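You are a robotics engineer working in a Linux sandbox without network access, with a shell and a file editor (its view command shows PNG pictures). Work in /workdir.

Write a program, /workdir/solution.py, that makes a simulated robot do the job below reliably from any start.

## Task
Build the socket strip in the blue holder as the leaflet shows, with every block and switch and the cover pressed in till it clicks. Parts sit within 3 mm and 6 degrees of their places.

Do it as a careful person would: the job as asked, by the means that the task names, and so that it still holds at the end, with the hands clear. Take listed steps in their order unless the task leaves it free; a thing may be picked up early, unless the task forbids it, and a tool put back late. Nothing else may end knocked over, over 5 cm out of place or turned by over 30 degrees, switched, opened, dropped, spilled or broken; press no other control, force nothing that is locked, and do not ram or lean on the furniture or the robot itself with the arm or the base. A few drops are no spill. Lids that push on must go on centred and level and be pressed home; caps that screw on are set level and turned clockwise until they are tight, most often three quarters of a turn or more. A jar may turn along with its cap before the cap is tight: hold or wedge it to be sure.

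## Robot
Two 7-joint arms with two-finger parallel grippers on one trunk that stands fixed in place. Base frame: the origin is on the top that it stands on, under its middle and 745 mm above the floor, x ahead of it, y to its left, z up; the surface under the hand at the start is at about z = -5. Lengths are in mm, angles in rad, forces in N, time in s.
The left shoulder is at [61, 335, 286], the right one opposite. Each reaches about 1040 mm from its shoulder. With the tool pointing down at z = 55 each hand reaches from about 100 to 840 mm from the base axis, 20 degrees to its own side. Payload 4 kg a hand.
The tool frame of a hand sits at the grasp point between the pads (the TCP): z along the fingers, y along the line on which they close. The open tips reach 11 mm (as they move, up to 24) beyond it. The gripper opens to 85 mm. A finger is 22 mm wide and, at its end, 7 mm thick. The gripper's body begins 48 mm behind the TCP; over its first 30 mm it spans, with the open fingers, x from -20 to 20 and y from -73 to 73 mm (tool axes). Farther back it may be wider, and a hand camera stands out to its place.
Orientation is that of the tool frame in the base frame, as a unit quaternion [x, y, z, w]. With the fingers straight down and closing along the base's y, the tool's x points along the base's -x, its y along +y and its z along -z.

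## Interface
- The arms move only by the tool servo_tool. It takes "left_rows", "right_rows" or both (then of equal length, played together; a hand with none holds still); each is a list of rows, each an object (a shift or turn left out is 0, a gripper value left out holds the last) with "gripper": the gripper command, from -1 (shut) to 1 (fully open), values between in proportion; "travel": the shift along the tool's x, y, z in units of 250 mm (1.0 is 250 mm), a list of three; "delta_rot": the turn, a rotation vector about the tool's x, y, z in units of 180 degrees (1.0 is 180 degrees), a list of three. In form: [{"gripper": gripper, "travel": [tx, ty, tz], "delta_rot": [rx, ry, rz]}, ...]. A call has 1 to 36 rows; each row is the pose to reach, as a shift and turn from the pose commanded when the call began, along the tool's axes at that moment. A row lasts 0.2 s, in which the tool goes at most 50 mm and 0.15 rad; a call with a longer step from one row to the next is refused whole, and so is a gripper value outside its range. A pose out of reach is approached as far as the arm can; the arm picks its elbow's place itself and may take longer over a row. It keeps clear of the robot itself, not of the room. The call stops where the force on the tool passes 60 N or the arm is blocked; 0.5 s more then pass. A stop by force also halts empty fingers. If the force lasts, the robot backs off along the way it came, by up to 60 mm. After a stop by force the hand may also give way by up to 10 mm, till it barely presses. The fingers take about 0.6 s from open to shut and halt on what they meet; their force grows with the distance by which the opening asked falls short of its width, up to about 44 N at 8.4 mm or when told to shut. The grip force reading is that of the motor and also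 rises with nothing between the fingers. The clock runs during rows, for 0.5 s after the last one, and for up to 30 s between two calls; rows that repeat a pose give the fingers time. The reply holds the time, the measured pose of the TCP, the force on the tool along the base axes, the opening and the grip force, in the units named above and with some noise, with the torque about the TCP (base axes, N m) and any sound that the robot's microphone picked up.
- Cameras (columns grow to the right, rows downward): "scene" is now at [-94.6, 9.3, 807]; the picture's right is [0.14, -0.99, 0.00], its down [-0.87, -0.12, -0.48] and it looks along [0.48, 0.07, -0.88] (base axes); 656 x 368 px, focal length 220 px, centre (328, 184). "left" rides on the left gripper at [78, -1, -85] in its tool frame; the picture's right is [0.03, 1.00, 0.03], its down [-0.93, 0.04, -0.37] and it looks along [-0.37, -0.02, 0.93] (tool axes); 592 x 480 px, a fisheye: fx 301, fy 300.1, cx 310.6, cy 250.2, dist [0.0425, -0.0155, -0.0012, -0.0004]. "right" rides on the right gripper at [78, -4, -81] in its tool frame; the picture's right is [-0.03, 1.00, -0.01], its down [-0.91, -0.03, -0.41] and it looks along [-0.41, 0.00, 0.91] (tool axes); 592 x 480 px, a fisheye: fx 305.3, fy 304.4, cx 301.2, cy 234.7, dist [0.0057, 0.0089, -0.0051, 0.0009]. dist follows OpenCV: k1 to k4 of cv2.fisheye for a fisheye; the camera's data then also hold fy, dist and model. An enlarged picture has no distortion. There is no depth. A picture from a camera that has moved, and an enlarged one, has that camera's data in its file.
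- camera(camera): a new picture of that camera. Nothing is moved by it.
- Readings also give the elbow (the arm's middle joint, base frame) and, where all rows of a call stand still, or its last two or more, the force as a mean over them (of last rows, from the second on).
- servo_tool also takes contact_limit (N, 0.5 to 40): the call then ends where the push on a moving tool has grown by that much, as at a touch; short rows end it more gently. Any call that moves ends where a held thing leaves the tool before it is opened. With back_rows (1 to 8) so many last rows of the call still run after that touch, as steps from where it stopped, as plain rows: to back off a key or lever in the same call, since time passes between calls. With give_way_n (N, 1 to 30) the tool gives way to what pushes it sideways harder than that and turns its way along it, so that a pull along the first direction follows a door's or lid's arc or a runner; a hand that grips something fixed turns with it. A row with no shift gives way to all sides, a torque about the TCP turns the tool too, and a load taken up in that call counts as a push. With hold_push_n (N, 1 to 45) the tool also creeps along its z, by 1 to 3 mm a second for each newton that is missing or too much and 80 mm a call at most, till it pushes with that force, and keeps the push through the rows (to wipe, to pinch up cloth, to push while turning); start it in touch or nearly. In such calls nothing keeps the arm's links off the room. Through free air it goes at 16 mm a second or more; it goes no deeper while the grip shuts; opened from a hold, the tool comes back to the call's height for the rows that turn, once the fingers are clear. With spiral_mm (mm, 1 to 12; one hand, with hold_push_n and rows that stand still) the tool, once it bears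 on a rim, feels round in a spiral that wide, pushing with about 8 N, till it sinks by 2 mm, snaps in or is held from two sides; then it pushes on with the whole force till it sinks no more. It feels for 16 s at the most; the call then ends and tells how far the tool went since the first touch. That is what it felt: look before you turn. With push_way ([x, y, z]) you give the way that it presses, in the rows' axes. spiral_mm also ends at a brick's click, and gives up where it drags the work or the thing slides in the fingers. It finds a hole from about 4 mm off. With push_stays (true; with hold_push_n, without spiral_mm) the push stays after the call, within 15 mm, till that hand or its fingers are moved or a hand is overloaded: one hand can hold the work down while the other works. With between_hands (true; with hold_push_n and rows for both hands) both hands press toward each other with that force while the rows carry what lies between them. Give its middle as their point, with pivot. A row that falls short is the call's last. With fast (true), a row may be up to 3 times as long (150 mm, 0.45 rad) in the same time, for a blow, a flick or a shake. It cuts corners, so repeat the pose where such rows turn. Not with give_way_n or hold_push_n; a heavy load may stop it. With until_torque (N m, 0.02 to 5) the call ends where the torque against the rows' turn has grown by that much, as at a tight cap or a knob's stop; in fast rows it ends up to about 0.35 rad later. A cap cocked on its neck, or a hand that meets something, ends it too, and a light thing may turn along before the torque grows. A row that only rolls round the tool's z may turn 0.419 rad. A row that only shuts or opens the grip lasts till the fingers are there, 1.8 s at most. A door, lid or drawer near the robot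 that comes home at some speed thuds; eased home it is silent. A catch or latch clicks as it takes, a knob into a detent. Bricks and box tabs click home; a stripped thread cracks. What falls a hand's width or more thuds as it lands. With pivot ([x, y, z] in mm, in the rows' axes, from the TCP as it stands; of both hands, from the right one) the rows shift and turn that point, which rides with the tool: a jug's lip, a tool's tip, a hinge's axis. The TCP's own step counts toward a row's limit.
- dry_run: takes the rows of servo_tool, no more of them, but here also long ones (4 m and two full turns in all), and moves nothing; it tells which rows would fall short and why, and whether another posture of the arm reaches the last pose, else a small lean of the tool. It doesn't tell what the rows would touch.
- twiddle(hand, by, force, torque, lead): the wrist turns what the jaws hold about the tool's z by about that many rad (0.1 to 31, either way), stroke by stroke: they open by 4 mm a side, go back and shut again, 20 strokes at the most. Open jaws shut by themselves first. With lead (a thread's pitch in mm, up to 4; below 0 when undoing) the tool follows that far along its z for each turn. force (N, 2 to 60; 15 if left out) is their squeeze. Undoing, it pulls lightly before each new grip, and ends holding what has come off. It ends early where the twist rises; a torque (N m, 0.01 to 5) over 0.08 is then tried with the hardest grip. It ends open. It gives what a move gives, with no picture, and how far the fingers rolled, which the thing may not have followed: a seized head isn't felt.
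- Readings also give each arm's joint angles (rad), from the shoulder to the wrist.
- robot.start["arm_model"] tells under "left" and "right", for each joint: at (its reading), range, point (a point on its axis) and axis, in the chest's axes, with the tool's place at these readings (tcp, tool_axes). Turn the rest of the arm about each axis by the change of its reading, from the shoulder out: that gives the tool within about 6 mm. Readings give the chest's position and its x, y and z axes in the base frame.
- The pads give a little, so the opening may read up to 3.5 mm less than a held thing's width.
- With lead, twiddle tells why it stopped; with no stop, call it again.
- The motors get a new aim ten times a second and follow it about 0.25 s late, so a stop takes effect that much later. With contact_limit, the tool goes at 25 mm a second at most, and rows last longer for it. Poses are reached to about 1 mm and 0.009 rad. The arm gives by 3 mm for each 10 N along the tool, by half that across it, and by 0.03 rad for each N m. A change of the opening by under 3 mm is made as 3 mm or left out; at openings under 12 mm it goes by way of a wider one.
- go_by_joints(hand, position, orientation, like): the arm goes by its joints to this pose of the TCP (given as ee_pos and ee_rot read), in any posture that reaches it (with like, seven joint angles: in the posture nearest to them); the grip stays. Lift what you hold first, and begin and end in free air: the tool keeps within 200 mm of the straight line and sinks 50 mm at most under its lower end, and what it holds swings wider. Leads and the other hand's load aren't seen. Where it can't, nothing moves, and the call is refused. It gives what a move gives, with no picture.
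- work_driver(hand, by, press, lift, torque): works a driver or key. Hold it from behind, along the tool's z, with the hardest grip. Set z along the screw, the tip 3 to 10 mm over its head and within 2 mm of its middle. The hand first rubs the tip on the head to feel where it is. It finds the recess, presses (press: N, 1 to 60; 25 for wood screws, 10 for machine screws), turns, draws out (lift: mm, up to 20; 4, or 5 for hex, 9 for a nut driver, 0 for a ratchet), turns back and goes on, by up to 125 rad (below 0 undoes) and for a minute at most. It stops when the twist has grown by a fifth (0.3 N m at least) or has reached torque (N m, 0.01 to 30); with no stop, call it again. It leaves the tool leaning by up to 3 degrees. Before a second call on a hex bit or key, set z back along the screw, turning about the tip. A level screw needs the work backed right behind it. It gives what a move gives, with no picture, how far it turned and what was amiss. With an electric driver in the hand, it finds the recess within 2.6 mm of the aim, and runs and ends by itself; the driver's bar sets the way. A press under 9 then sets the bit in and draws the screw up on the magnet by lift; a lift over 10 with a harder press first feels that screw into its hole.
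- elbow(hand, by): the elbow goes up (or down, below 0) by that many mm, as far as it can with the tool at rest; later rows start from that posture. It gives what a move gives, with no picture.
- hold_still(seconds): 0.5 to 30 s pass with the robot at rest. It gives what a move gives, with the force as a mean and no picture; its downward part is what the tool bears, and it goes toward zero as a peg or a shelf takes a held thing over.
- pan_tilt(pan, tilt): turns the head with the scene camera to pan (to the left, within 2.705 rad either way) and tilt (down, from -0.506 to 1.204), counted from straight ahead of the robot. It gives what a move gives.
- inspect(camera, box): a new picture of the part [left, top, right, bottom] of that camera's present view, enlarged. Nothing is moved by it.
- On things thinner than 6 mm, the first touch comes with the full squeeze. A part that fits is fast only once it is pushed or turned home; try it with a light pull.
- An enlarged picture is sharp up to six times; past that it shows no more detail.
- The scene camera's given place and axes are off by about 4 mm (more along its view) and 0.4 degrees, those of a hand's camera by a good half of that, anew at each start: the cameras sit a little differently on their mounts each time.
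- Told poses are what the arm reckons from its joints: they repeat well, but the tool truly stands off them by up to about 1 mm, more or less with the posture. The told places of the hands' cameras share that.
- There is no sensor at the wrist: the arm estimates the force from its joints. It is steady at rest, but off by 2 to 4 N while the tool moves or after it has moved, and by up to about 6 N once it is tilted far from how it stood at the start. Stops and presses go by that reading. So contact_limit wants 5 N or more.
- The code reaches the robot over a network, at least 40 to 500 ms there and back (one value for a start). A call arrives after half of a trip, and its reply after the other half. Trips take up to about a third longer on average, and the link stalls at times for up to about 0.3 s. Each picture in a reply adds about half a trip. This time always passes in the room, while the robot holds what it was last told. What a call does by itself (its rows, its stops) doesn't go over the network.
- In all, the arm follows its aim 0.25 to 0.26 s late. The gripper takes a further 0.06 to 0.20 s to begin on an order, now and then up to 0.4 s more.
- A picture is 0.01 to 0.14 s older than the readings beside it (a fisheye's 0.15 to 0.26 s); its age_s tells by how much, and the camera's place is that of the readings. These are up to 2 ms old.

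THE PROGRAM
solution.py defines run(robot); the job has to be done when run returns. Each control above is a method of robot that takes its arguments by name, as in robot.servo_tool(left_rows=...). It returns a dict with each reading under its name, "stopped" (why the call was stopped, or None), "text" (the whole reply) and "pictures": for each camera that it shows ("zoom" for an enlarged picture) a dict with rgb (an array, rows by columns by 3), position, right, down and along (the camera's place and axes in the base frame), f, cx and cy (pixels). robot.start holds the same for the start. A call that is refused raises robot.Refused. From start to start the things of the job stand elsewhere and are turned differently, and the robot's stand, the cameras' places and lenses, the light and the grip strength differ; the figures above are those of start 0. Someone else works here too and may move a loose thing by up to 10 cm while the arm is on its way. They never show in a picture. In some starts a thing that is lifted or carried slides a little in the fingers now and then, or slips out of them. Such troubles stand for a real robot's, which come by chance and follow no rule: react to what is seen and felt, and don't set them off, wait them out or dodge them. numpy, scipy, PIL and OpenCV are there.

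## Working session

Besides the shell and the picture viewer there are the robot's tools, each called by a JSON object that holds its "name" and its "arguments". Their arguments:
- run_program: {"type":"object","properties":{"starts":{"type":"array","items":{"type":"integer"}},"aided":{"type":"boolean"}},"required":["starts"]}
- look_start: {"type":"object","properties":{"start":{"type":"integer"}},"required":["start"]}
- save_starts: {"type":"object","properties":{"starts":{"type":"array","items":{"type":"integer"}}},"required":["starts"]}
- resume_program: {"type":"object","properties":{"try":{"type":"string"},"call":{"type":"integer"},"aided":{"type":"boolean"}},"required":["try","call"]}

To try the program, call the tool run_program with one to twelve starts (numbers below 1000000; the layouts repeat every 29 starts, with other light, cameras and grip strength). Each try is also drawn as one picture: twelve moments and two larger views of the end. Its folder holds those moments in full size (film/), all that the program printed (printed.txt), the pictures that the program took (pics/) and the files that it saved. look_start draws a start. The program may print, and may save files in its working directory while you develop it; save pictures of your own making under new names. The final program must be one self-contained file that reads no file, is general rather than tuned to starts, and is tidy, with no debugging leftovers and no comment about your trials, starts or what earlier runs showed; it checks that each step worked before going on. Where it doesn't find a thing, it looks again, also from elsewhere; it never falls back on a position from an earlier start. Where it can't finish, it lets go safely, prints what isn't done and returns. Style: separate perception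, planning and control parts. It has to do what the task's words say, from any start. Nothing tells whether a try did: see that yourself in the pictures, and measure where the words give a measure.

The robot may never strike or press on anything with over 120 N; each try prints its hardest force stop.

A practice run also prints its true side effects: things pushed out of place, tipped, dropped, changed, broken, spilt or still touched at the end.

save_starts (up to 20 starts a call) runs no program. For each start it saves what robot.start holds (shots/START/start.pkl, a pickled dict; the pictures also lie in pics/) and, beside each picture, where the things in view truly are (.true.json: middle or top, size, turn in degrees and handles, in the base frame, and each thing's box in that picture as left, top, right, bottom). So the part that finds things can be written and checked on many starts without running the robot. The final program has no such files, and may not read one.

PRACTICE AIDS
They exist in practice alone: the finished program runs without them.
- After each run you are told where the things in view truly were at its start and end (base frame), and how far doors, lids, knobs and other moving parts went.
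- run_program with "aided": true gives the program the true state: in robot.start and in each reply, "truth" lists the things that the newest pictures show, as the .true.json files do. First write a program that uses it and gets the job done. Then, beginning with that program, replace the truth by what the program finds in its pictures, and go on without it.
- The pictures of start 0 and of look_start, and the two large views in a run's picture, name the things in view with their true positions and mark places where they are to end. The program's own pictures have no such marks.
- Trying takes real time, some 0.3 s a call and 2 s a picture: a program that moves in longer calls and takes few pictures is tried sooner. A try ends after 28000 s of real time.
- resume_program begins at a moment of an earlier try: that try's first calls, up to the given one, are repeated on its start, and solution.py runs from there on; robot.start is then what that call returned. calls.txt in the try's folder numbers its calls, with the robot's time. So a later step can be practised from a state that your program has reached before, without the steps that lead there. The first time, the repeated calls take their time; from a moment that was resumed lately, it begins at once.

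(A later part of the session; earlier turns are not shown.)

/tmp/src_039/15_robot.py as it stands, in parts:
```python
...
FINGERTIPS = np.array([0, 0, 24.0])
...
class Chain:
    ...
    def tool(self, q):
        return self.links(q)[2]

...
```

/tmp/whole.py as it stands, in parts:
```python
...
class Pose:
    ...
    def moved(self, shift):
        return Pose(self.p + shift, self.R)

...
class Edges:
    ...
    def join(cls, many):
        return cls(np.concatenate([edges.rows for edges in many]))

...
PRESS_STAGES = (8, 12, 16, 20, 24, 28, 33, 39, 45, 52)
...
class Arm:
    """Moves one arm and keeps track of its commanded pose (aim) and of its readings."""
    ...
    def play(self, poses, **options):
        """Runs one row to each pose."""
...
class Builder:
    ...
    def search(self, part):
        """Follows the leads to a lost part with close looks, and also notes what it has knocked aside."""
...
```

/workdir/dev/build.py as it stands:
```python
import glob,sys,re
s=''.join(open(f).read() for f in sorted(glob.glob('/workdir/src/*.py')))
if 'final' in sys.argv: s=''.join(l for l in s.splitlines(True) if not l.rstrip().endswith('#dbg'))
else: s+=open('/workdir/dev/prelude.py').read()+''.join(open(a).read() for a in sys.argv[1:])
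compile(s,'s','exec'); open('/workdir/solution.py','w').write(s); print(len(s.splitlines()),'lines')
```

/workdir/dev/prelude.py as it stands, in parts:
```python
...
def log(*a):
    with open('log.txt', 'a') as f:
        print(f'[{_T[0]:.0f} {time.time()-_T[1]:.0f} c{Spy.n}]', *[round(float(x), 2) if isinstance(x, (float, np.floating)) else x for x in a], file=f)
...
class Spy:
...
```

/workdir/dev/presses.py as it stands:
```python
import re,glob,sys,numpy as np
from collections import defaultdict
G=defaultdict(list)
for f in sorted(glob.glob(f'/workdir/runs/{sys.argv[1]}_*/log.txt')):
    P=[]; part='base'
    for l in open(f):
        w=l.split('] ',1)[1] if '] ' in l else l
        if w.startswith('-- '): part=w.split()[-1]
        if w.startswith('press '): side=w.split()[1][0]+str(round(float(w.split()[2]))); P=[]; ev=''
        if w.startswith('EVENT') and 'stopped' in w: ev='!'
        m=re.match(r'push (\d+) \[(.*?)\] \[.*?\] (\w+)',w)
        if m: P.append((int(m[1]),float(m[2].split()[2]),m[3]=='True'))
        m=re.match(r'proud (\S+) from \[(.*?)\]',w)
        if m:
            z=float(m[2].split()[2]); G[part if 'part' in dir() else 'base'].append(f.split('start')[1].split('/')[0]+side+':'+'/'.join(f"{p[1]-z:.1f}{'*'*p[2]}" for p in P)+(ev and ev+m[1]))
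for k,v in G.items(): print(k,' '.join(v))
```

{"name": "resume_program", "arguments": {"try": "042_start2946", "call": 237, "aided": true}}

```text
start 2946: the program ran to its end; ended at 433 s after 16 calls; force stops 0; side effects: ps inlet0 is still touched; picture: runs/044_start2946/film.png
truly, at the start (base frame, mm): brass contact rail middle [353.0, 234.0, 12.0], turned -133.0 degrees; brass contact rail middle [379.0, 211.0, 12.0], turned -133.0 degrees; mains connector middle [89.0, 134.0, 9.0], turned -57.0 degrees; fuse carrier middle [104.0, -121.0, 4.0], turned 92.0 degrees; overload breaker middle [150.0, 87.0, 7.0], turned 168.0 degrees; pilot lamp middle [3.0, 106.0, 4.0], turned -9.0 degrees; red rocker switch middle [384.0, 35.0, 6.0], turned 135.0 degrees; outlet block middle [255.0, -16.0, 15.0], turned 47.0 degrees; yellow rocker switch middle [248.0, 90.0, 6.0], turned 15.0 degrees; outlet block middle [132.0, -65.0, 15.0], turned 144.0 degrees; green rocker switch middle [133.0, 2.0, 6.0], turned -120.0 degrees; outlet block middle [83.0, 64.0, 15.0], turned -83.0 degrees; blue rocker switch middle [184.0, -309.0, 6.0], turned 84.0 degrees; outlet block middle [201.0, -59.0, 15.0], turned -177.0 degrees; charger block middle [588.0, 242.0, 15.0], turned 116.0 degrees; socket strip cover middle [405.0, 156.0, 15.0], turned -131.0 degrees
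truly, at the end (base frame, mm): brass contact rail middle [320.0, 266.0, 16.0], turned -133.0 degrees; brass contact rail middle [287.0, 297.0, 16.0], turned -133.0 degrees; mains connector middle [418.0, 405.0, 28.0], turned -132.0 degrees; fuse carrier middle [104.0, -121.0, 4.0], turned 92.0 degrees; overload breaker middle [150.0, 87.0, 7.0], turned 168.0 degrees; pilot lamp middle [3.0, 106.0, 4.0], turned -9.0 degrees; red rocker switch middle [384.0, 35.0, 6.0], turned 135.0 degrees; outlet block middle [255.0, -16.0, 15.0], turned 47.0 degrees; yellow rocker switch middle [248.0, 90.0, 6.0], turned 15.0 degrees; outlet block middle [132.0, -65.0, 15.0], turned 144.0 degrees; green rocker switch middle [133.0, 2.0, 6.0], turned -120.0 degrees; outlet block middle [83.0, 64.0, 15.0], turned -83.0 degrees; blue rocker switch middle [184.0, -309.0, 6.0], turned 84.0 degrees; outlet block middle [201.0, -59.0, 15.0], turned -177.0 degrees; charger block middle [588.0, 242.0, 15.0], turned 116.0 degrees; socket strip cover middle [405.0, 156.0, 15.0], turned -131.0 degrees
start [417.9 404.3  58.6] [-2.3, -0.7, 11.3] [('mains connector', [419.0, 406.0, 30.0], 0, -134.0, 30.8)]
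[{'name': 'mains connector', 'centre': [419.0, 406.0, 30.0], 'size': [23.0, 31.0, 35.0], 'yaw': -134.0, 'tilt': 0, 'foot_top_z': [12.0, 47.0]}]
down [417.9 404.3  58.6] [-2.3, -0.8, 11.2] [('mains connector', [419.0, 406.0, 30.0], 0, -134.0, 30.8)]
time: 424.4
left_ee_pos: [415.5, 405.9, 57.2]
left_ee_rot: [0.912, 0.41, 0.001, 0.022]
left_wrist_force: [-0.2, 0.6, 10.0]
left_mean force: [-1.27, 0.33, 8.9]
left_wrist_torque: [0.08, -0.05, -0.08]
left_width: 30.8
left_gripper_force: 43.0
left_joint angles: [-0.274, 0.545, -0.03, 2.126, -0.063, 0.464, -0.543]
left_elbow: [268.0, 393.8, 646.1]
right_ee_pos: [-31.0, -602.4, 342.0]
right_ee_rot: [0.833, -0.511, 0.172, -0.123]
right_wrist_force: [2.3, -0.4, -2.1]
right_mean force: [2.32, -0.38, -2.11]
right_wrist_torque: [-0.01, 0.36, -0.09]
right_width: 85.2
right_gripper_force: 0.0
right_joint angles: [-2.155, 0.122, 0.089, 1.705, -0.318, 1.613, 1.18]
right_elbow: [27.0, -369.9, 703.0]
left joints allow a turn about the tool's z of: [4.887, -3.665]
the left tool went since the first touch: [-2.3, 1.4, -1.7]
chest position: [0.0, -0.1, 285.9]
chest axes: [[1.0, 0.0, 0.0001], [0.0, 1.0, 0.
groped [415.5 405.9  57.2] [-0.3, 0.6, 10.0] [('mains connector', [417.0, 406.0, 28.0], 2, -132.0, 30.8)]
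(4, 0, 0) [ 1.4 -0.2 -0.2] [-5.9, 0.6, 10.9]
(-4, 0, 0) [-0.2 -0.2 -0.4] [5.4, 1.2, 8.7]
(0, 4, 0) [ 0.2  0.5 -0.3] [-0.2, -6.0, 10.5]
(0, -4, 0) [ 0.8 -0.9 -0.4] [-0.9, 7.1, 10.0]
wiggled [416.2 405.2  56.8] [0.5, 1.4, 9.9] [('mains connector', [418.0, 405.0, 28.0], 2, -132.0, 30.8)]
```

```bash
cd /workdir && grep -n "c9[01][0-9]\]\|c92[0-9]\]\|c93[0-9]\]" runs/042_start25/log.txt | grep -v bench | cut -c1-230; cat dev/ed.py; grep -n "def yaws" -A8 src/*.py
```

```text
396:[1696 1609 c903] insert 11.23 6.0 [0.73 0.9  8.95]
397:[1699 1613 c906] -- green switch
398:[1699 1613 c906] press left 7.0 [ -0.   -10.9   20.21]
399:[1722 1627 c914] push 8 [279.5 332.6  68. ] [0.6, -1.1, 7.6] False 0.33
400:[1723 1631 c915] push 12 [279.1 332.3  67.1] [0.0, -2.2, 12.3] False 0.55
401:[1725 1634 c916] push 16 [279.5 331.6  66.4] [1.7, -7.0, 15.7] False 0.67
402:[1726 1638 c917] EVENT servo_tool stopped in row 4 (left hand): the force on the tool passed its limit at 81 N (the readings are from after the stop); the commanded pose is now the mea None
403:[1728 1640 c918] proud 5.29 from [278.96 333.12  61.41]
404:[1729 1641 c919] press left 14.0 [ -0.   -10.64  21.52]
405:[1737 1646 c924] push 8 [283.  332.6  68. ] [3.0, 0.9, 5.8] False 0.23
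406:[1739 1650 c925] push 12 [282.8 333.2  67.2] [1.8, -1.1, 12.5] False 0.45
407:[1740 1653 c926] push 16 [282.5 333.1  67. ] [2.6, -0.8, 17.6] False 0.68
408:[1742 1656 c927] push 20 [281.8 332.8  66. ] [1.8, -1.7, 20.0] False 0.68
409:[1744 1658 c928] EVENT servo_tool None snap
410:[1744 1658 c928] push 24 [281.7 332.   62.5] [1.9, -4.4, 24.0] True 0.78
411:[1746 1660 c929] proud 0.3 from [282.1  332.98  62.2 ]
412:[1747 1661 c930] -- blue switch
413:[1754 1666 c934] keep k076confirm
414:[1754 1666 c934] faces [(1.1, 0.83, 0), (0.37, 0.25, 104), (0.33, 0.28, 90)]
415:[1754 1666 c934] confirm blue switch 1 0.88 [1.14 0.92 0.  ] 0.34 True at [492.1   49.82   0.84]
416:[1754 1666 c934] -- blue switch
417:[1754 1669 c934] route blue switch 103.73 57 [('l', 40, 23, 0, 492, 50), ('l', 50, 23, 0, 452, -56), ('r', 0, 23, 5, 452, -56), ('r', 0, 23, 5, 284, 274)]
418:[1763 1674 c938] keep k077confirm
419:[1763 1674 c938] faces [(1.14, 0.79, 0), (0.42, 0.29, 94), (0.39, 0.29, 80)]
420:[1763 1674 c938] confirm blue switch 1 0.86 [ 0.67 -0.59  0.  ] 0.07 True at [492.77  49.23   0.84]
def sub(f,a,b,n=1):
    p='/workdir/src/'+[x for x in __import__('os').listdir('/workdir/src') if x.startswith(f)][0]; s=open(p).read()
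    assert s.count(a)>=1,(f,a)
    assert n==0 or s.count(a)==n,(f,a,s.count(a))
    open(p,'w').write(s.replace(a,b))
def between(f,a,b,new):
    p='/workdir/src/'+[x for x in __import__('os').listdir('/workdir/src') if x.startswith(f)][0]; s=open(p).read()
    i=s.index(a); j=s.index(b,i+1) if b else len(s)
    open(p,'w').write(s[:i]+new+s[j:])
src/35_search.py:42:def yaws(step, span=360, rest=Pose()):
src/35_search.py-43-    """A pose turned about the vertical in steps of some degrees."""
src/35_search.py-44-    return [rest.turned(EZ * angle) for angle in np.radians(np.arange(-span / 2, span / 2, step))]
src/35_search.py-45-
src/35_search.py-46-
src/35_search.py-47-def sharpest(views, point, count):
src/35_search.py-48-    showing = [view for view in views if view.shows(point[None], 15 * view.density(point))[0]]
src/35_search.py-49-    return sorted(showing, key=lambda view: -view.density(point))[:count]
src/35_search.py-50-
```

```bash
cd /workdir && grep -h "EVENT.*force" runs/039_*/log.txt runs/042_*/log.txt | cut -c1-200; python dev/presses.py 042 | cut -c1-250 | tail -30
```

```text
[38 26 c18] EVENT go_by_joints stopped (right hand): the force on the tool passed its limit at 62 N (the readings are from after the stop); the commanded pose is now the measured on None
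[40 27 c19] EVENT go_by_joints stopped (right hand): the force on the tool passed its limit at 64 N (the readings are from after the stop); the commanded pose is now the measured on None
[43 29 c20] EVENT go_by_joints stopped (right hand): the force on the tool passed its limit at 63 N (the readings are from after the stop); the commanded pose is now the measured on None
[46 31 c21] EVENT go_by_joints stopped (right hand): the force on the tool passed its limit at 64 N (the readings are from after the stop); the commanded pose is now the measured on None
[48 32 c22] EVENT go_by_joints stopped (right hand): the force on the tool passed its limit at 62 N (the readings are from after the stop); the commanded pose is now the measured on None
[49 33 c23] EVENT go_by_joints stopped (right hand): the force on the tool passed its limit at 86 N (the readings are from after the stop); the commanded pose is now the measured on None
[51 34 c24] EVENT go_by_joints stopped (right hand): the force on the tool passed its limit at 71 N (the readings are from after the stop); the commanded pose is now the measured on None
[52 36 c25] EVENT go_by_joints stopped (right hand): the force on the tool passed its limit at 62 N (the readings are from after the stop); the commanded pose is now the measured on None
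[54 37 c26] EVENT go_by_joints stopped (right hand): the force on the tool passed its limit at 65 N (the readings are from after the stop); the commanded pose is now the measured on None
[55 38 c27] EVENT go_by_joints stopped (right hand): the force on the tool passed its limit at 72 N (the readings are from after the stop); the commanded pose is now the measured on None
[57 39 c28] EVENT go_by_joints stopped (right hand): the force on the tool passed its limit at 60 N (the readings are from after the stop); the commanded pose is now the measured on None
[85 58 c38] EVENT go_by_joints stopped (right hand): the force on the tool passed its limit at 61 N (the readings are from after the stop); the commanded pose is now the measured on None
[88 59 c39] EVENT go_by_joints stopped (right hand): the force on the tool passed its limit at 72 N (the readings are from after the stop); the commanded pose is now the measured on None
[90 61 c40] EVENT go_by_joints stopped (right hand): the force on the tool passed its limit at 64 N (the readings are from after the stop); the commanded pose is now the measured on None
[92 62 c41] EVENT go_by_joints stopped (right hand): the force on the tool passed its limit at 61 N (the readings are from after the stop); the commanded pose is now the measured on None
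[93 63 c42] EVENT go_by_joints stopped (right hand): the force on the tool passed its limit at 63 N (the readings are from after the stop); the commanded pose is now the measured on None
[95 64 c43] EVENT go_by_joints stopped (right hand): the force on the tool passed its limit at 64 N (the readings are from after the stop); the commanded pose is now the measured on None
[96 65 c44] EVENT go_by_joints stopped (right hand): the force on the tool passed its limit at 60 N (the readings are from after the stop); the commanded pose is now the measured on None
[98 66 c45] EVENT go_by_joints stopped (right hand): the force on the tool passed its limit at 72 N (the readings are from after the stop); the commanded pose is now the measured on None
[99 67 c46] EVENT go_by_joints stopped (right hand): the force on the tool passed its limit at 70 N (the readings are from after the stop); the commanded pose is now the measured on None
[101 68 c47] EVENT go_by_joints stopped (right hand): the force on the tool passed its limit at 84 N (the readings are from after the stop); the commanded pose is now the measured on None
[102 69 c48] EVENT go_by_joints stopped (right hand): the force on the tool passed its limit at 74 N (the readings are from after the stop); the commanded pose is now the measured on None
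[105 70 c49] EVENT go_by_joints stopped (right hand): the force on the tool passed its limit at 60 N (the readings are from after the stop); the commanded pose is now the measured on None
[125 83 c56] EVENT go_by_joints stopped (right hand): the force on the tool passed its limit at 60 N (the readings are from after the stop); the commanded pose is now the measured on None
[128 85 c57] EVENT go_by_joints stopped (right hand): the force on the tool passed its limit at 71 N (the readings are from after the stop); the commanded pose is now the measured on None
[133 89 c59] EVENT go_by_joints stopped (right hand): the force on the tool passed its limit at 69 N (the readings are from after the stop); the commanded pose is now the measured on None
[134 90 c60] EVENT go_by_joints stopped (right hand): the force on the tool passed its limit at 65 N (the readings are from after the stop); the commanded pose is now the measured on None
[136 91 c61] EVENT go_by_joints stopped (right hand): the force on the tool passed its limit at 62 N (the readings are from after the stop); the commanded pose is now the measured on None
[137 92 c62] EVENT go_by_joints stopped (right hand): the force on the tool passed its limit at 69 N (the readings are from after the stop); the commanded pose is now the measured on None
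[139 93 c63] EVENT go_by_joints stopped (right hand): the force on the tool passed its limit at 64 N (the readings are from after the stop); the commanded pose is now the measured on None
[140 94 c64] EVENT go_by_joints stopped (right hand): the force on the tool passed its limit at 64 N (the readings are from after the stop); the commanded pose is now the measured on None
[142 95 c65] EVENT go_by_joints stopped (right hand): the force on the tool passed its limit at 68 N (the readings are from after the stop); the commanded pose is now the measured on None
[144 96 c66] EVENT go_by_joints stopped (right hand): the force on the tool passed its limit at 75 N (the readings are from after the stop); the commanded pose is now the measured on None
[146 97 c67] EVENT go_by_joints stopped (right hand): the force on the tool passed its limit at 60 N (the readings are from after the stop); the commanded pose is now the measured on None
[166 110 c74] EVENT go_by_joints stopped (right hand): the force on the tool passed its limit at 69 N (the readings are from after the stop); the commanded pose is now the measured on None
[169 112 c75] EVENT go_by_joints stopped (right hand): the force on the tool passed its limit at 69 N (the readings are from after the stop); the commanded pose is now the measured on None
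[172 114 c76] EVENT go_by_joints stopped (right hand): the force on the tool passed its limit at 65 N (the readings are from after the stop); the commanded pose is now the measured on None
[174 116 c77] EVENT go_by_joints stopped (right hand): the force on the tool passed its limit at 66 N (the readings are from after the stop); the commanded pose is now the measured on None
[176 117 c78] EVENT go_by_joints stopped (right hand): the force on the tool passed its limit at 72 N (the readings are from after the stop); the commanded pose is now the measured on None
[178 118 c79] EVENT go_by_joints stopped (right hand): the force on the tool passed its limit at 64 N (the readings are from after the stop); the commanded pose is now the measured on None
[180 120 c80] EVENT go_by_joints stopped (right hand): the force on the tool passed its limit at 65 N (the readings are from after the stop); the commanded pose is now the measured on None
[181 121 c81] EVENT go_by_joints stopped (right hand): the force on the tool passed its limit at 66 N (the readings are from after the stop); the commanded pose is now the measured on None
[183 122 c82] EVENT go_by_joints stopped (right hand): the force on the tool passed its limit at 73 N (the readings are from after the stop); the commanded pose is now the measured on None
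[184 123 c83] EVENT go_by_joints stopped (right hand): the force on the tool passed its limit at 69 N (the readings are from after the stop); the commanded pose is now the measured on None
[186 124 c84] EVENT go_by_joints stopped (right hand): the force on the tool passed its limit at 65 N (the readings are from after the stop); the commanded pose is now the measured on None
[214 142 c94] EVENT go_by_joints stopped (right hand): the force on the tool passed its limit at 62 N (the readings are from after the stop); the commanded pose is now the measured on None
[219 145 c96] EVENT go_by_joints stopped (right hand): the force on the tool passed its limit at 61 N (the readings are from after the stop); the commanded pose is now the measured on None
[220 146 c97] EVENT go_by_joints stopped (right hand): the force on the tool passed its limit at 65 N (the readings are from after the stop); the commanded pose is now the measured on None
[222 147 c98] EVENT go_by_joints stopped (right hand): the force on the tool passed its limit at 67 N (the readings are from after the stop); the commanded pose is now the measured on None
[223 148 c99] EVENT go_by_joints stopped (right hand): the force on the tool passed its limit at 65 N (the readings are from after the stop); the commanded pose is now the measured on None
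[224 149 c100] EVENT go_by_joints stopped (right hand): the force on the tool passed its limit at 67 N (the readings are from after the stop); the commanded pose is now the measured on None
[226 150 c101] EVENT go_by_joints stopped (right hand): the force on the tool passed its limit at 63 N (the readings are from after the stop); the commanded pose is now the measured on None
[227 151 c102] EVENT go_by_joints stopped (right hand): the force on the tool passed its limit at 72 N (the readings are from after the stop); the commanded pose is now the measured on None
[228 151 c103] EVENT go_by_joints stopped (right hand): the force on the tool passed its limit at 63 N (the readings are from after the stop); the commanded pose is now the measured on None
[230 152 c104] EVENT go_by_joints stopped (right hand): the force on the tool passed its limit at 68 N (the readings are from after the stop); the commanded pose is now the measured on None
[232 154 c105] EVENT go_by_joints stopped (right hand): the force on the tool passed its limit at 60 N (the readings are from after the stop); the commanded pose is now the measured on None
[251 166 c112] EVENT go_by_joints stopped (right hand): the force on the tool passed its limit at 64 N (the readings are from after the stop); the commanded pose is now the measured on None
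[253 168 c113] EVENT go_by_joints stopped (right hand): the force on the tool passed its limit at 61 N (the readings are from after the stop); the commanded pose is now the measured on None
[256 170 c114] EVENT go_by_joints stopped (right hand): the force on the tool passed its limit at 60 N (the readings are from after the stop); the commanded pose is now the measured on None
[258 171 c115] EVENT go_by_joints stopped (right hand): the force on the tool passed its limit at 65 N (the readings are from after the stop); the commanded pose is now the measured on None
[261 173 c116] EVENT go_by_joints stopped (right hand): the force on the tool passed its limit at 68 N (the readings are from after the stop); the commanded pose is now the measured on None
[263 174 c117] EVENT go_by_joints stopped (right hand): the force on the tool passed its limit at 74 N (the readings are from after the stop); the commanded pose is now the measured on None
[265 175 c118] EVENT go_by_joints stopped (right hand): the force on the tool passed its limit at 74 N (the readings are from after the stop); the commanded pose is now the measured on None
[267 176 c119] EVENT go_by_joints stopped (right hand): the force on the tool passed its limit at 65 N (the readings are from after the stop); the commanded pose is now the measured on None
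[269 178 c120] EVENT go_by_joints stopped (right hand): the force on the tool passed its limit at 61 N (the readings are from after the stop); the commanded pose is now the measured on None
[270 179 c121] EVENT go_by_joints stopped (right hand): the force on the tool passed its limit at 64 N (the readings are from after the stop); the commanded pose is now the measured on None
[272 180 c122] EVENT go_by_joints stopped (right hand): the force on the tool passed its limit at 72 N (the readings are from after the stop); the commanded pose is now the measured on None
[299 197 c132] EVENT go_by_joints stopped (right hand): the force on the tool passed its limit at 63 N (the readings are from after the stop); the commanded pose is now the measured on None
[301 199 c133] EVENT go_by_joints stopped (right hand): the force on the tool passed its limit at 63 N (the readings are from after the stop); the commanded pose is now the measured on None
[304 200 c134] EVENT go_by_joints stopped (right hand): the force on the tool passed its limit at 65 N (the readings are from after the stop); the commanded pose is now the measured on None
[305 201 c135] EVENT go_by_joints stopped (right hand): the force on the tool passed its limit at 67 N (the readings are from after the stop); the commanded pose is now the measured on None
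[307 202 c136] EVENT go_by_joints stopped (right hand): the force on the tool passed its limit at 65 N (the readings are from after the stop); the commanded pose is now the measured on None
[309 203 c137] EVENT go_by_joints stopped (right hand): the force on the tool passed its limit at 66 N (the readings are from after the stop); the commanded pose is now the measured on None
[310 204 c138] EVENT go_by_joints stopped (right hand): the force on the tool passed its limit at 60 N (the readings are from after the stop); the commanded pose is now the measured on None
[312 205 c139] EVENT go_by_joints stopped (right hand): the force on the tool passed its limit at 70 N (the readings are from after the stop); the commanded pose is now the measured on None
[313 206 c140] EVENT go_by_joints stopped (right hand): the force on the tool passed its limit at 62 N (the readings are from after the stop); the commanded pose is now the measured on None
[314 207 c141] EVENT go_by_joints stopped (right hand): the force on the tool passed its limit at 64 N (the readings are from after the stop); the commanded pose is now the measured on None
[316 208 c142] EVENT go_by_joints stopped (right hand): the force on the tool passed its limit at 69 N (the readings are from after the stop); the commanded pose is now the measured on None
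[349 228 c154] EVENT go_by_joints stopped (right hand): the force on the tool passed its limit at 60 N (the readings are from after the stop); the commanded pose is now the measured on None
[352 230 c156] EVENT go_by_joints stopped (right hand): the force on the tool passed its limit at 66 N (the readings are from after the stop); the commanded pose is now the measured on None
[353 231 c157] EVENT go_by_joints stopped (right hand): the force on the tool passed its limit at 64 N (the readings are from after the stop); the commanded pose is now the measured on None
[354 232 c158] EVENT go_by_joints stopped (right hand): the force on the tool passed its limit at 69 N (the readings are from after the stop); the commanded pose is now the measured on None
[356 233 c159] EVENT go_by_joints stopped (right hand): the force on the tool passed its limit at 64 N (the readings are from after the stop); the commanded pose is now the measured on None
[357 234 c160] EVENT go_by_joints stopped (right hand): the force on the tool passed its limit at 65 N (the readings are from after the stop); the commanded pose is now the measured on None
[359 235 c161] EVENT go_by_joints stopped (right hand): the force on the tool passed its limit at 66 N (the readings are from after the stop); the commanded pose is now the measured on None
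[360 236 c162] EVENT go_by_joints stopped (right hand): the force on the tool passed its limit at 66 N (the readings are from after the stop); the commanded pose is now the measured on None
[362 237 c163] EVENT go_by_joints stopped (right hand): the force on the tool passed its limit at 60 N (the readings are from after the stop); the commanded pose is now the measured on None
[381 250 c170] EVENT go_by_joints stopped (right hand): the force on the tool passed its limit at 64 N (the readings are from after the stop); the commanded pose is now the measured on None
[384 252 c171] EVENT go_by_joints stopped (right hand): the force on the tool passed its limit at 66 N (the readings are from after the stop); the commanded pose is now the measured on None
[387 254 c172] EVENT go_by_joints stopped (right hand): the force on the tool passed its limit at 63 N (the readings are from after the stop); the commanded pose is now the measured on None
[390 255 c173] EVENT go_by_joints stopped (right hand): the force on the tool passed its limit at 64 N (the readings are from after the stop); the commanded pose is now the measured on None
[392 257 c174] EVENT go_by_joints stopped (right hand): the force on the tool passed its limit at 66 N (the readings are from after the stop); the commanded pose is now the measured on None
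[394 258 c175] EVENT go_by_joints stopped (right hand): the force on the tool passed its limit at 70 N (the readings are from after the stop); the commanded pose is now the measured on None
[396 259 c176] EVENT go_by_joints stopped (right hand): the force on the tool passed its limit at 68 N (the readings are from after the stop); the commanded pose is now the measured on None
[398 260 c177] EVENT go_by_joints stopped (right hand): the force on the tool passed its limit at 73 N (the readings are from after the stop); the commanded pose is now the measured on None
[399 261 c178] EVENT go_by_joints stopped (right hand): the force on the tool passed its limit at 65 N (the readings are from after the stop); the commanded pose is now the measured on None
[401 263 c179] EVENT go_by_joints stopped (right hand): the force on the tool passed its limit at 68 N (the readings are from after the stop); the commanded pose is now the measured on None
[402 264 c180] EVENT go_by_joints stopped (right hand): the force on the tool passed its limit at 73 N (the readings are from after the stop); the commanded pose is now the measured on None
[431 282 c190] EVENT go_by_joints stopped (right hand): the force on the tool passed its limit at 62 N (the readings are from after the stop); the commanded pose is now the measured on None
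[434 284 c191] EVENT go_by_joints stopped (right hand): the force on the tool passed its limit at 65 N (the readings are from after the stop); the commanded pose is now the measured on None
[435 285 c192] EVENT go_by_joints stopped (right hand): the force on the tool passed its limit at 63 N (the readings are from after the stop); the commanded pose is now the measured on None
[437 286 c193] EVENT go_by_joints stopped (right hand): the force on the tool passed its limit at 65 N (the readings are from after the stop); the commanded pose is now the measured on None
[438 287 c194] EVENT go_by_joints stopped (right hand): the force on the tool passed its limit at 66 N (the readings are from after the stop); the commanded pose is now the measured on None
[440 288 c195] EVENT go_by_joints stopped (right hand): the force on the tool passed its limit at 66 N (the readings are from after the stop); the commanded pose is now the measured on None
[441 289 c196] EVENT go_by_joints stopped (right hand): the force on the tool passed its limit at 69 N (the readings are from after the stop); the commanded pose is now the measured on None
[442 289 c197] EVENT go_by_joints stopped (right hand): the force on the tool passed its limit at 62 N (the readings are from after the stop); the commanded pose is now the measured on None
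[444 290 c198] EVENT go_by_joints stopped (right hand): the force on the tool passed its limit at 68 N (the readings are from after the stop); the commanded pose is now the measured on None
[445 291 c199] EVENT go_by_joints stopped (right hand): the force on the tool passed its limit at 64 N (the readings are from after the stop); the commanded pose is now the measured on None
[446 292 c200] EVENT go_by_joints stopped (right hand): the force on the tool passed its limit at 63 N (the readings are from after the stop); the commanded pose is now the measured on None
[448 293 c201] EVENT go_by_joints stopped (right hand): the force on the tool passed its limit at 74 N (the readings are from after the stop); the commanded pose is now the measured on None
[449 294 c202] EVENT go_by_joints stopped (right hand): the force on the tool passed its limit at 67 N (the readings are from after the stop); the commanded pose is now the measured on None
[1726 1638 c917] EVENT servo_tool stopped in row 4 (left hand): the force on the tool passed its limit at 81 N (the readings are from after the stop); the commanded pose is now the mea None
base 22r0:-1.1/-1.4/-0.9!-0.89 23l0:-0.4/-1.1/-1.3 24l14:7.3/-0.4/-1.4 25l14:-0.0/-1.2/-1.4 26l20:-0.4/-1.5/-1.7 27l0:0.4/-1.2/-1.4 28l20:5.8/-0.9/-1.1 2946l7:6.6/-1.1/-1.5 43l20:0.1/-1.2/-1.5 48l7:-0.5/-0.8/-1.0
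rail 22r0:-1.3/-1.1/-1.2/-1.2/-1.2 22r0:-1.1/-1.3/-1.1/-1.2/-1.5 23l0:2.6/-0.6/-0.6/-0.7/-0.7 23l0:-0.5/-0.8/-0.8/-0.4/-0.4 24l20:5.7/-0.1/-0.3/-0.4/-0.4 24l14:7.9/0.2/-0.5/-0.6/-0.7 25l20:0.9/-0.2/-0.3/-0.6/-0.5 25l0:0.0/-0.3/-0.4/-0.5/-0.7 26l20:1.
mains 22l14:7.5/6.8/4.9/3.8/3.5/2.7/2.5/-1.5* 23l14:7.6/6.0/5.5/4.8/4.5/3.2/-0.5* 24l20:9.0/6.6/5.3/4.8/4.2/0.0* 25l0:7.3/6.6/6.3/5.2/4.8/4.7/4.1/-0.2* 26l7:7.4/6.5/6.2/5.1/4.8/4.2/3.3/-0.5* 27l7:7.5/7.0/5.1/4.4/3.7/3.3/2.9/-1.5* 28l0:6.8/6.7/6.0/5.9
breaker 22l14:7.9/4.7/3.8/3.2/2.7/-1.3* 23l7:6.5/5.0/4.1/3.1/-0.6* 24l20:6.8/4.5/0.8* 25l0:6.0/4.7/3.8/-0.2* 26l7:6.4/4.8/1.8/-0.5* 27l7:6.9/4.6/3.3/2.7/-1.0* 28l0:6.3/5.1/4.5/3.8/0.1* 43l20:7.5/5.7/4.6/3.6/-0.5* 48l14:4.7/3.3/-0.5*
outlet 22l20:7.8/6.7/4.8/4.2/3.8/2.8/-1.3* 22l20:8.4/4.7/2.9/-0.3* 22l14:7.0/6.1/4.4/4.1/3.2/2.7/-1.3* 22l0:4.8/4.2/3.7/2.8/-0.8* 23l0:7.4/5.5/5.0/4.6/4.2/1.6/-0.5* 23l0:7.0/5.8/4.9/4.5/3.7/-0.4* 23l0:5.6/5.0/3.8/-0.2* 23l0:5.9/4.7/3.7/-0.1* 24l20:8.
switch 22l20:5.3/3.5/2.6/-1.1* 22l20:6.9/3.8/3.0/-1.2* 22l14:8.0/6.2/3.8/3.2/2.5/-1.6* 22l7:5.0/3.7/2.4/-1.4* 23l7:6.1/4.1/-0.3* 23l0:5.7/4.5/2.1/-0.5* 23l0:7.9/5.2/4.9/3.9/-0.1* 23l0:6.3/4.9/3.7/-0.2* 24l20:8.0/5.7/4.5/3.5/-0.3* 24l14:7.7/5.5/4.9/4.
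charger 22l0:6.0/4.6/4.2/3.2/2.8/-1.2* 23r0:5.8/4.7/3.8/-0.2* 24r0:6.1/5.0/4.3/0.0* 25l0:6.2/5.1/4.6/3.8/0.1* 26l0:5.7/4.8/2.1/0.1* 27r0:6.8/5.2/4.2/3.6/-0.3* 28l20:6.8/5.8/5.1/4.1/1.6/-0.6* 43r0:6.7/6.4/5.5/5.0/4.3/0.0* 48l0:5.8/5.1/4.1/3.7/-0.1*
cover 22r0:0.3/0.2/-0.6* 23l0:2.8/1.1/1.0/-0.3* 24l14:7.5/1.1/-0.0* 25l14:2.1/0.9/-0.1* 26l14:1.7/1.2/0.9/-0.2* 27l0:5.2/0.7/0.5/0.4/0.3/-0.8* 28l20:3.3/1.1/-0.2* 43r0:1.9/1.6/1.4/1.4/0.5* 48l7:2.0/0.9/0.7/-0.5*
lamp 23l7:4.5/4.2/4.0/3.3/-0.9* 25l0:5.2/5.0/4.4/3.9/0.0*
fuse 27l7:5.3/4.2/4.1/4.0/3.7/3.2/-1.1*
```

```bash
cd /workdir && cat > dev/exp_spike.py <<'EOF'
def run(robot):
    robot = Spy(robot)
    arm = Arm(robot, 'left')
    print(arm.tool.p, arm.q, robot.start['left_elbow'])
    spot = arm.aim(FINGERTIPS)
    for force in PRESS_STAGES[:6]:
        aim = arm.aim.moved((spot - arm.tool(FINGERTIPS)) * (0.8, 0.8, 0))
        try:
            arm.play([aim] * 5, hold_push_n=force, push_way=(-aim.R[2]).tolist())
        except Setback as e:
            print(str(e)[:140]); print(arm.tool.p, arm.q); break
        print(force, arm.tool.p, arm.force, arm.q, arm.clicked)
        if arm.clicked: break
EOF
python dev/build.py dev/exp_spike.py; cat src/15_robot.py | sed -n 1,118p
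```

```text
2345 lines
# ======================================================================
# Models: the robot
# ======================================================================

SIDES = ("left", "right")
UPPER_ARM, FOREARM, WRIST_TO_TCP = 420.8, 314.3, 309.5
JOINT_LOW = np.array([-2.9, -2.0, -2.9, 0.3, -2.8, -1.9, -2.8])
JOINT_HIGH = np.array([2.9, 2.0, 2.9, 2.5, 2.8, 1.9, 2.8])
JOINT_LEVERS = np.array([400, 400, 300, 400, 200, 330, 120])
FULL_OPENING = 85.0
PAD_HALF_WIDTH, PAD_THICKNESS, PAD_LENGTH, PAD_RUBBER = 11.0, 6.57, 37.5, 1.41
PAD_GIVE = 1.2
FINGERTIPS = np.array([0, 0, 24.0])
FINGERS_DOWN = np.diag([1.0, -1.0, -1.0])
MAST = [Box.capsule((0, 0, 0), (0, 0, 55), 54), Box.between((-60, -28, 80), (73, 28, 108)),
        Box.capsule((-5, 0, 105), (-135, 0, 740), 22)]


def tip_reach(opening):
    """How far the fingertips stand beyond the TCP; they swing on links 57 mm long."""
    return np.sqrt(57.15 ** 2 - (opening / 2 - 5) ** 2) - 32.8


def finger_boxes(opening):
    """Both fingers with their linkage, in the tool's frame."""
    half, tip = opening / 2, tip_reach(opening)
    pieces = [(PAD_HALF_WIDTH, half, half + PAD_THICKNESS, tip - PAD_LENGTH, tip),
              (8, half + PAD_THICKNESS, half + 14, tip - 22, tip - 3),
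              (10, half + PAD_THICKNESS, half + 21, tip - 40, tip - 22),
              (20, half, half + 34, tip - 62, tip - 41),
              (20, half, 64 + opening / 9, -95, -48 + opening / 8),
              (20, 0, half, -95, -48)]
    return [Box.between((-x, side * y0, z0), (x, side * y1, z1))
            for x, y0, y1, z0, z1 in pieces for side in (1, -1)]


def pad_edges(opening):
    """The edges of the finger pads as the hand's own camera sees them, in the tool's frame."""
    tip, x, lines = tip_reach(opening - 0.4), PAD_HALF_WIDTH, []
    for side in (1, -1):
        inner, seam, outer = side * (opening / 2 + np.array([0, PAD_RUBBER, PAD_THICKNESS]))
        lines += [((x, seam, tip - 35), (x, seam, tip - 6), EY * side),
                  ((x, outer, tip - 35), (x, outer, tip - 6), EY * 0),
                  ((-x, inner, tip - 34), (-x, inner, tip - 6), -EX),
                  ((x, inner + side, tip - PAD_LENGTH), (x, outer - side, tip - PAD_LENGTH), EZ),
                  ((-7, inner, tip), (7, inner, tip), EZ)]
    return Edges.join(Edges.line(a, b, 1.0, (-EZ, -EZ), bright) for a, b, bright in lines)


@lru_cache(maxsize=None)
def hand_balls(opening):
    """The hand and wrist as balls (x, y, z, radius) in the tool's frame."""
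    boxes = finger_boxes(opening)
    fine = np.concatenate([box.surface(7) for box in boxes[:4]])
    coarse = np.concatenate([box.surface(20) for box in boxes[4:]])
    body = [(0, 0, -90, 46), (0, 0, -130, 48), (0, 0, -180, 48), (0, 0, -245, 48), (0, 0, -310, 58),
            (85, 0, -95, 31), (55, 0, -120, 30), (-40, 0, -97, 30), (50, 25, -152, 40), (50, -25, -152, 40)]
    return np.concatenate([as_balls(fine, 0), as_balls(coarse, 2), body])


def as_balls(points, radius):
    return np.column_stack([points, np.full(len(points), float(radius))])


class Chain:
    """The kinematics of one arm. Joint values times signs are the robot's own readings."""

    def __init__(self, side):
        sign = 1 if side == "left" else -1
        self.shoulder = np.array([60.0, 330.0 * sign, 285.8])
        self.signs = np.array([-sign, 1, sign, 1, sign, 1, sign])
        foot = self.shoulder * [1, 1, 0]
        self.column = [Box(Pose(foot - 10 * EZ), (51, 51, 10)), Box.capsule(foot, self.shoulder, 48)]

    def links(self, q):
        """Elbow, wrist and tool pose."""
        upper = turn(EZ * q[0]) @ turn(EY * q[1])
        fore = upper @ turn(EZ * q[2]) @ turn(EY * q[3])
        hand = fore @ turn(EZ * q[4]) @ turn(EY * q[5]) @ turn(EZ * (q[6] + np.pi))
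        elbow = self.shoulder + UPPER_ARM * upper[:, 2]
        wrist = elbow + FOREARM * fore[:, 2]
        return elbow, wrist, Pose(wrist + WRIST_TO_TCP * hand[:, 2], hand)

    def tool(self, q):
        return self.links(q)[2]

    def stand(self, q):
        """Foot plate, column and upper arm as solids."""
        return [*self.column, Box.capsule(self.shoulder, self.links(q)[0], 62)]

    def solids(self, q):
        elbow, wrist, tool = self.links(q)
        return self.stand(q) + [Box.capsule(elbow, wrist, 60), Box.capsule(wrist, tool.p, 60),
                                Box.between((-60, -75, -180), (110, 75, 24)).placed(tool)]

    def posture(self, tool, bend):
        """The elbow-up posture for a tool pose with the wrist bent either way (1, -1), if in reach."""
        way = tool.p - WRIST_TO_TCP * tool.R[:, 2] - self.shoulder
        span = np.linalg.norm(way)
        elbow = np.arccos(np.clip((span ** 2 - UPPER_ARM ** 2 - FOREARM ** 2) / (2 * UPPER_ARM * FOREARM), -1, 1))
        lift = np.arccos(way[2] / span) - np.arctan2(FOREARM * np.sin(elbow), UPPER_ARM + FOREARM * np.cos(elbow))
        rest = (turn(EZ * heading(way)) @ turn(EY * (lift + elbow))).T @ tool.R
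        roll, pitch = heading(bend * rest[:, 2]), bend * np.arccos(np.clip(rest[2, 2], -1, 1))
        twist = heading(-(turn(EZ * roll) @ turn(EY * pitch)).T @ rest[:, 0])
        q = np.array([heading(way), lift, 0, elbow, roll, pitch, twist])
        return q if (q > JOINT_LOW).all() and (q < JOINT_HIGH).all() else None

    def with_tips_at(self, q, point):
        """The posture q with shoulder and elbow reset so that the fingertips come near a point."""
        q, free = q.copy(), [0, 1, 3]
        for _ in range(8):
            here = self.tool(q)(FINGERTIPS)
            slopes = np.array([self.tool(q + 1e-3 * step)(FINGERTIPS) - here for step in np.eye(7)[free]]) / 1e-3
            q[free] += np.clip(np.linalg.solve(slopes @ slopes.T + 400 * np.eye(3), slopes @ (point - here)), -0.3, 0.3)
            q[free] = np.clip(q, JOINT_LOW, JOINT_HIGH)[free]
        return q
```

{"name": "resume_program", "arguments": {"try": "042_start25", "call": 913}}

```text
start 25: the program ran to its end; ended at 1731 s after 7 calls; force stops 0; side effects: ps switch8 is still touched; picture: runs/045_start25/film.png
truly, at the start (base frame, mm): brass contact rail middle [361.0, 367.0, 8.0], turned -93.0 degrees; brass contact rail middle [393.0, 366.0, 8.0], turned -93.0 degrees; mains connector middle [225.0, 613.0, 5.0], turned -33.0 degrees; fuse carrier middle [100.0, 15.0, 0.0], turned 9.0 degrees; overload breaker middle [93.0, -59.0, 3.0], turned -167.0 degrees; pilot lamp middle [229.0, -66.0, 0.0], turned -16.0 degrees; red rocker switch middle [327.0, -114.0, 1.0], turned -153.0 degrees; outlet block middle [146.0, 244.0, 10.0], turned 39.0 degrees; yellow rocker switch middle [358.0, 181.0, 1.0], turned 7.0 degrees; outlet block middle [312.0, 29.0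, 10.0], turned -25.0 degrees; green rocker switch middle [329.0, 90.0, 1.0], turned 102.0 degrees; outlet block middle [421.0, 119.0, 10.0], turned 132.0 degrees; blue rocker switch middle [489.0, 50.0, 1.0], turned 175.0 degrees; outlet block middle [268.0, 89.0, 10.0], turned -81.0 degrees; charger block middle [502.0, 113.0, 4.0], turned -60.0 degrees; socket strip cover middle [465.0, 369.0, 10.0], turned -85.0 degrees
truly, at the end (base frame, mm): brass contact rail middle [311.0, 370.0, 11.0], turned -93.0 degrees; brass contact rail middle [269.0, 372.0, 11.0], turned -93.0 degrees; mains connector middle [297.0, 527.0, 18.0], turned -92.0 degrees; fuse carrier middle [296.0, 507.0, 18.0], turned -92.0 degrees; overload breaker middle [295.0, 488.0, 19.0], turned -92.0 degrees; pilot lamp middle [294.0, 470.0, 18.0], turned -94.0 degrees; red rocker switch middle [293.0, 452.0, 19.0], turned 87.0 degrees; outlet block middle [284.0, 246.0, 18.0], turned 88.0 degrees; yellow rocker switch middle [291.0, 393.0, 19.0], turned -92.0 degrees; outlet block middle [287.0, 305.0, 19.0], turned 88.0 degrees; green rocker switch middle [288.0, 338.0, 25.0], turned 87.0 degrees; outlet block middle [290.0, 365.0, 18.0], turned 87.0 degrees; blue rocker switch middle [489.0, 50.0, 1.0], turned 175.0 degrees; outlet block middle [292.0, 423.0, 18.0], turned -93.0 degrees; charger block middle [502.0, 113.0, 4.0], turned -60.0 degrees; socket strip cover middle [465.0, 369.0, 10.0], turned -85.0 degrees
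[279.1 333.4  73.4] [ 0.04  0.38 -0.03  2.43  0.03  0.46  0.02] [212.8, 341.9, 678.1]
8 [279.2 332.6  68. ] [2.4, 0.7, 7.8] [ 0.02  0.39 -0.02  2.44  0.04  0.43  0.  ] False
12 [279.2 332.6  67.5] [2.3, -2.1, 11.0] [ 0.02  0.39 -0.02  2.44  0.04  0.42  0.01] False
16 [279.1 332.6  67. ] [1.9, -2.0, 14.3] [ 0.02  0.39 -0.02  2.45  0.04  0.42  0.01] False
20 [279.6 329.9  64.4] [0.0, -13.2, 17.4] [ 0.03  0.4  -0.03  2.45  0.04  0.4   0.02] False
24 [279.6 330.3  64.2] [-0.5, -20.5, 24.5] [ 0.04  0.4  -0.04  2.45  0.04  0.4   0.03] False
28 [279.7 330.9  63.9] [0.7, -28.2, 27.2] [ 0.06  0.4  -0.05  2.45  0.03  0.39  0.04] False
```

```bash
cd /workdir && cat > dev/sideways.py <<'EOF'
import re,glob,sys,numpy as np,collections
R=collections.defaultdict(list)
for f in sorted(sum([glob.glob(f'/workdir/runs/{b}_*/log.txt') for b in sys.argv[1:]],[])):
    cur=None; ih=None; part='base'
    for l in open(f):
        m=re.search(r"\] route (\D+) [\d.]+ \d+ \[\('(.)'",l)
        if m: part=m[1].split()[-1]; ih=m[2]
        m=re.search(r'c(\d+)\] press (\w)\w+ (\S+)',l)
        if m: cur=dict(h=m[2],F=[],P=[],c=m[1])
        m=re.search(r'push (\d+) \[(.*?)\] \[(.*?)\]',l)
        if m and cur: cur['P'].append([float(x) for x in m[2].split()]); cur['F'].append([float(x) for x in m[3].split(',')])
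        if 'proud' in l and cur and cur['F']:
            F=np.array(cur['F']); P=np.array(cur['P'])
            R[(part,ih==cur['h'])].append((round(np.hypot(F[:,0],F[:,1]).max(),1),round(F[:,2].max()),round(np.linalg.norm(P[:,:2]-P[0,:2],axis=1).max(),1),f.split('/')[-2][9:]+'c'+cur['c'])); cur=None
for k,r in sorted(R.items()):
    r.sort(reverse=True); print(k,len(r),'median',r[len(r)//2][0],' '.join(f'{a}/{b}/{c}@{d}' for a,b,c,d in r[:4]))
EOF
python dev/sideways.py 039 042; grep -h " base " runs/042_start25/log.txt | cut -c1-120 | tail -8;  grep -h "route green" runs/042_start25/log.txt | tail -1
```

```text
('base', False) 18 median 2.0 8.1/17/1.2@22c42 4.3/16/0.3@14c38 3.5/16/0.8@12c38 3.0/14/0.9@28c42
('breaker', False) 5 median 1.3 3.0/22/1.8@26c455 1.7/25/1.0@15c384 1.3/21/0.9@43c473 1.1/22/1.8@20c384
('breaker', True) 11 median 2.9 4.0/20/1.6@25c476 3.8/22/0.8@27c369 3.4/16/0.9@48c462 3.3/18/1.7@16c412
('charger', False) 1 median 3.2 3.2/27/1.5@28c922
('charger', True) 15 median 3.0 5.6/25/0.4@12c902 5.5/24/1.2@25c1070 5.0/25/0.3@43c1234 3.8/30/0.4@15c1022
('cover', False) 3 median 3.6 4.2/15/1.0@24c990 3.6/29/0.6@27c980 2.2/20/1.2@23c1024
('cover', True) 13 median 3.4 5.7/24/1.1@20c1136 4.9/16/1.0@22c1002 4.0/23/0.5@43c1278 3.8/19/0.7@15c1074
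('fuse', False) 2 median 2.4 2.8/32/0.5@27c302 2.4/16/1.6@20c314
('fuse', True) 3 median 3.4 5.8/28/1.3@18c346 3.4/34/1.4@12c273 2.4/20/1.7@21c372
('lamp', True) 2 median 2.1 2.5/24/1.0@23c452 2.1/25/0.6@25c543
('mains', False) 5 median 2.7 6.4/45/1.1@43c316 3.2/37/1.1@22c212 2.7/45/1.9@20c237 2.2/21/1.2@16c238
('mains', True) 13 median 2.8 8.0/48/0.2@2946c1034 7.3/50/1.3@2946c824 4.4/38/1.7@27c206 4.2/28/0.5@18c231
('outlet', False) 11 median 2.3 3.3/24/2.1@48c559 3.0/28/1.9@12c431 2.7/32/1.5@20c537 2.5/27/1.2@22c489
('outlet', True) 53 median 3.0 8.0/32/0.4@16c638 7.0/32/0.9@24c567 5.8/33/0.9@48c639 5.3/30/0.5@27c531
('rail', False) 3 median 2.9 3.2/23/0.4@12c139 2.9/24/0.9@13c147 2.6/24/1.0@43c215
('rail', True) 33 median 2.4 7.6/24/0.7@13c92 7.5/24/1.6@22c149 6.4/24/1.9@22c101 5.5/26/1.0@23c96
('switch', False) 26 median 2.6 7.2/16/1.0@25c906 4.8/24/1.4@25c919 4.0/21/1.1@48c1051 3.9/23/1.4@24c660
('switch', True) 39 median 2.6 11.4/37/5.2@25c841 4.6/20/2.3@21c747 3.8/21/1.7@48c1114 3.8/19/1.1@24c869
[1271 1206 c646] base 1 0.39 [-1.83 -0.28 -0.  ] -92.15 at [288.12 370.32  11.11]
[1323 1264 c682] base 1 0.4 [-0.26  0.29 -0.  ] -92.22 at [287.87 370.61  11.11]
[1457 1378 c770] base 1 0.33 [1.47 0.38 0.  ] -92.64 at [289.34 371.    11.11]
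[1560 1470 c835] base 1 0.41 [-1.45 -0.03 -0.  ] -92.6 at [287.89 370.96  11.11]
[1689 1599 c899] base 1 0.33 [ 0.66 -1.42 -0.  ] -92.53 at [288.55 369.54  11.11]
[1831 1722 c976] base 1 0.37 [1.29 1.48 0.  ] -92.52 at [289.84 371.02  11.11]
[1978 1843 c1064] base 1 0.59 [0.07 0.13 0.  ] -92.58 at [289.92 371.15  11.11]
[2043 1920 c1113] base 4 0.5 [ 0.11 -0.6  -0.  ] -92.72 at [290.02 370.55  11.11]
[1666 1580 c884] route green switch 46.07 3 [('r', 0, 23, 5, 164, 142), ('r', 0, 23, 5, 286, 334)]
```

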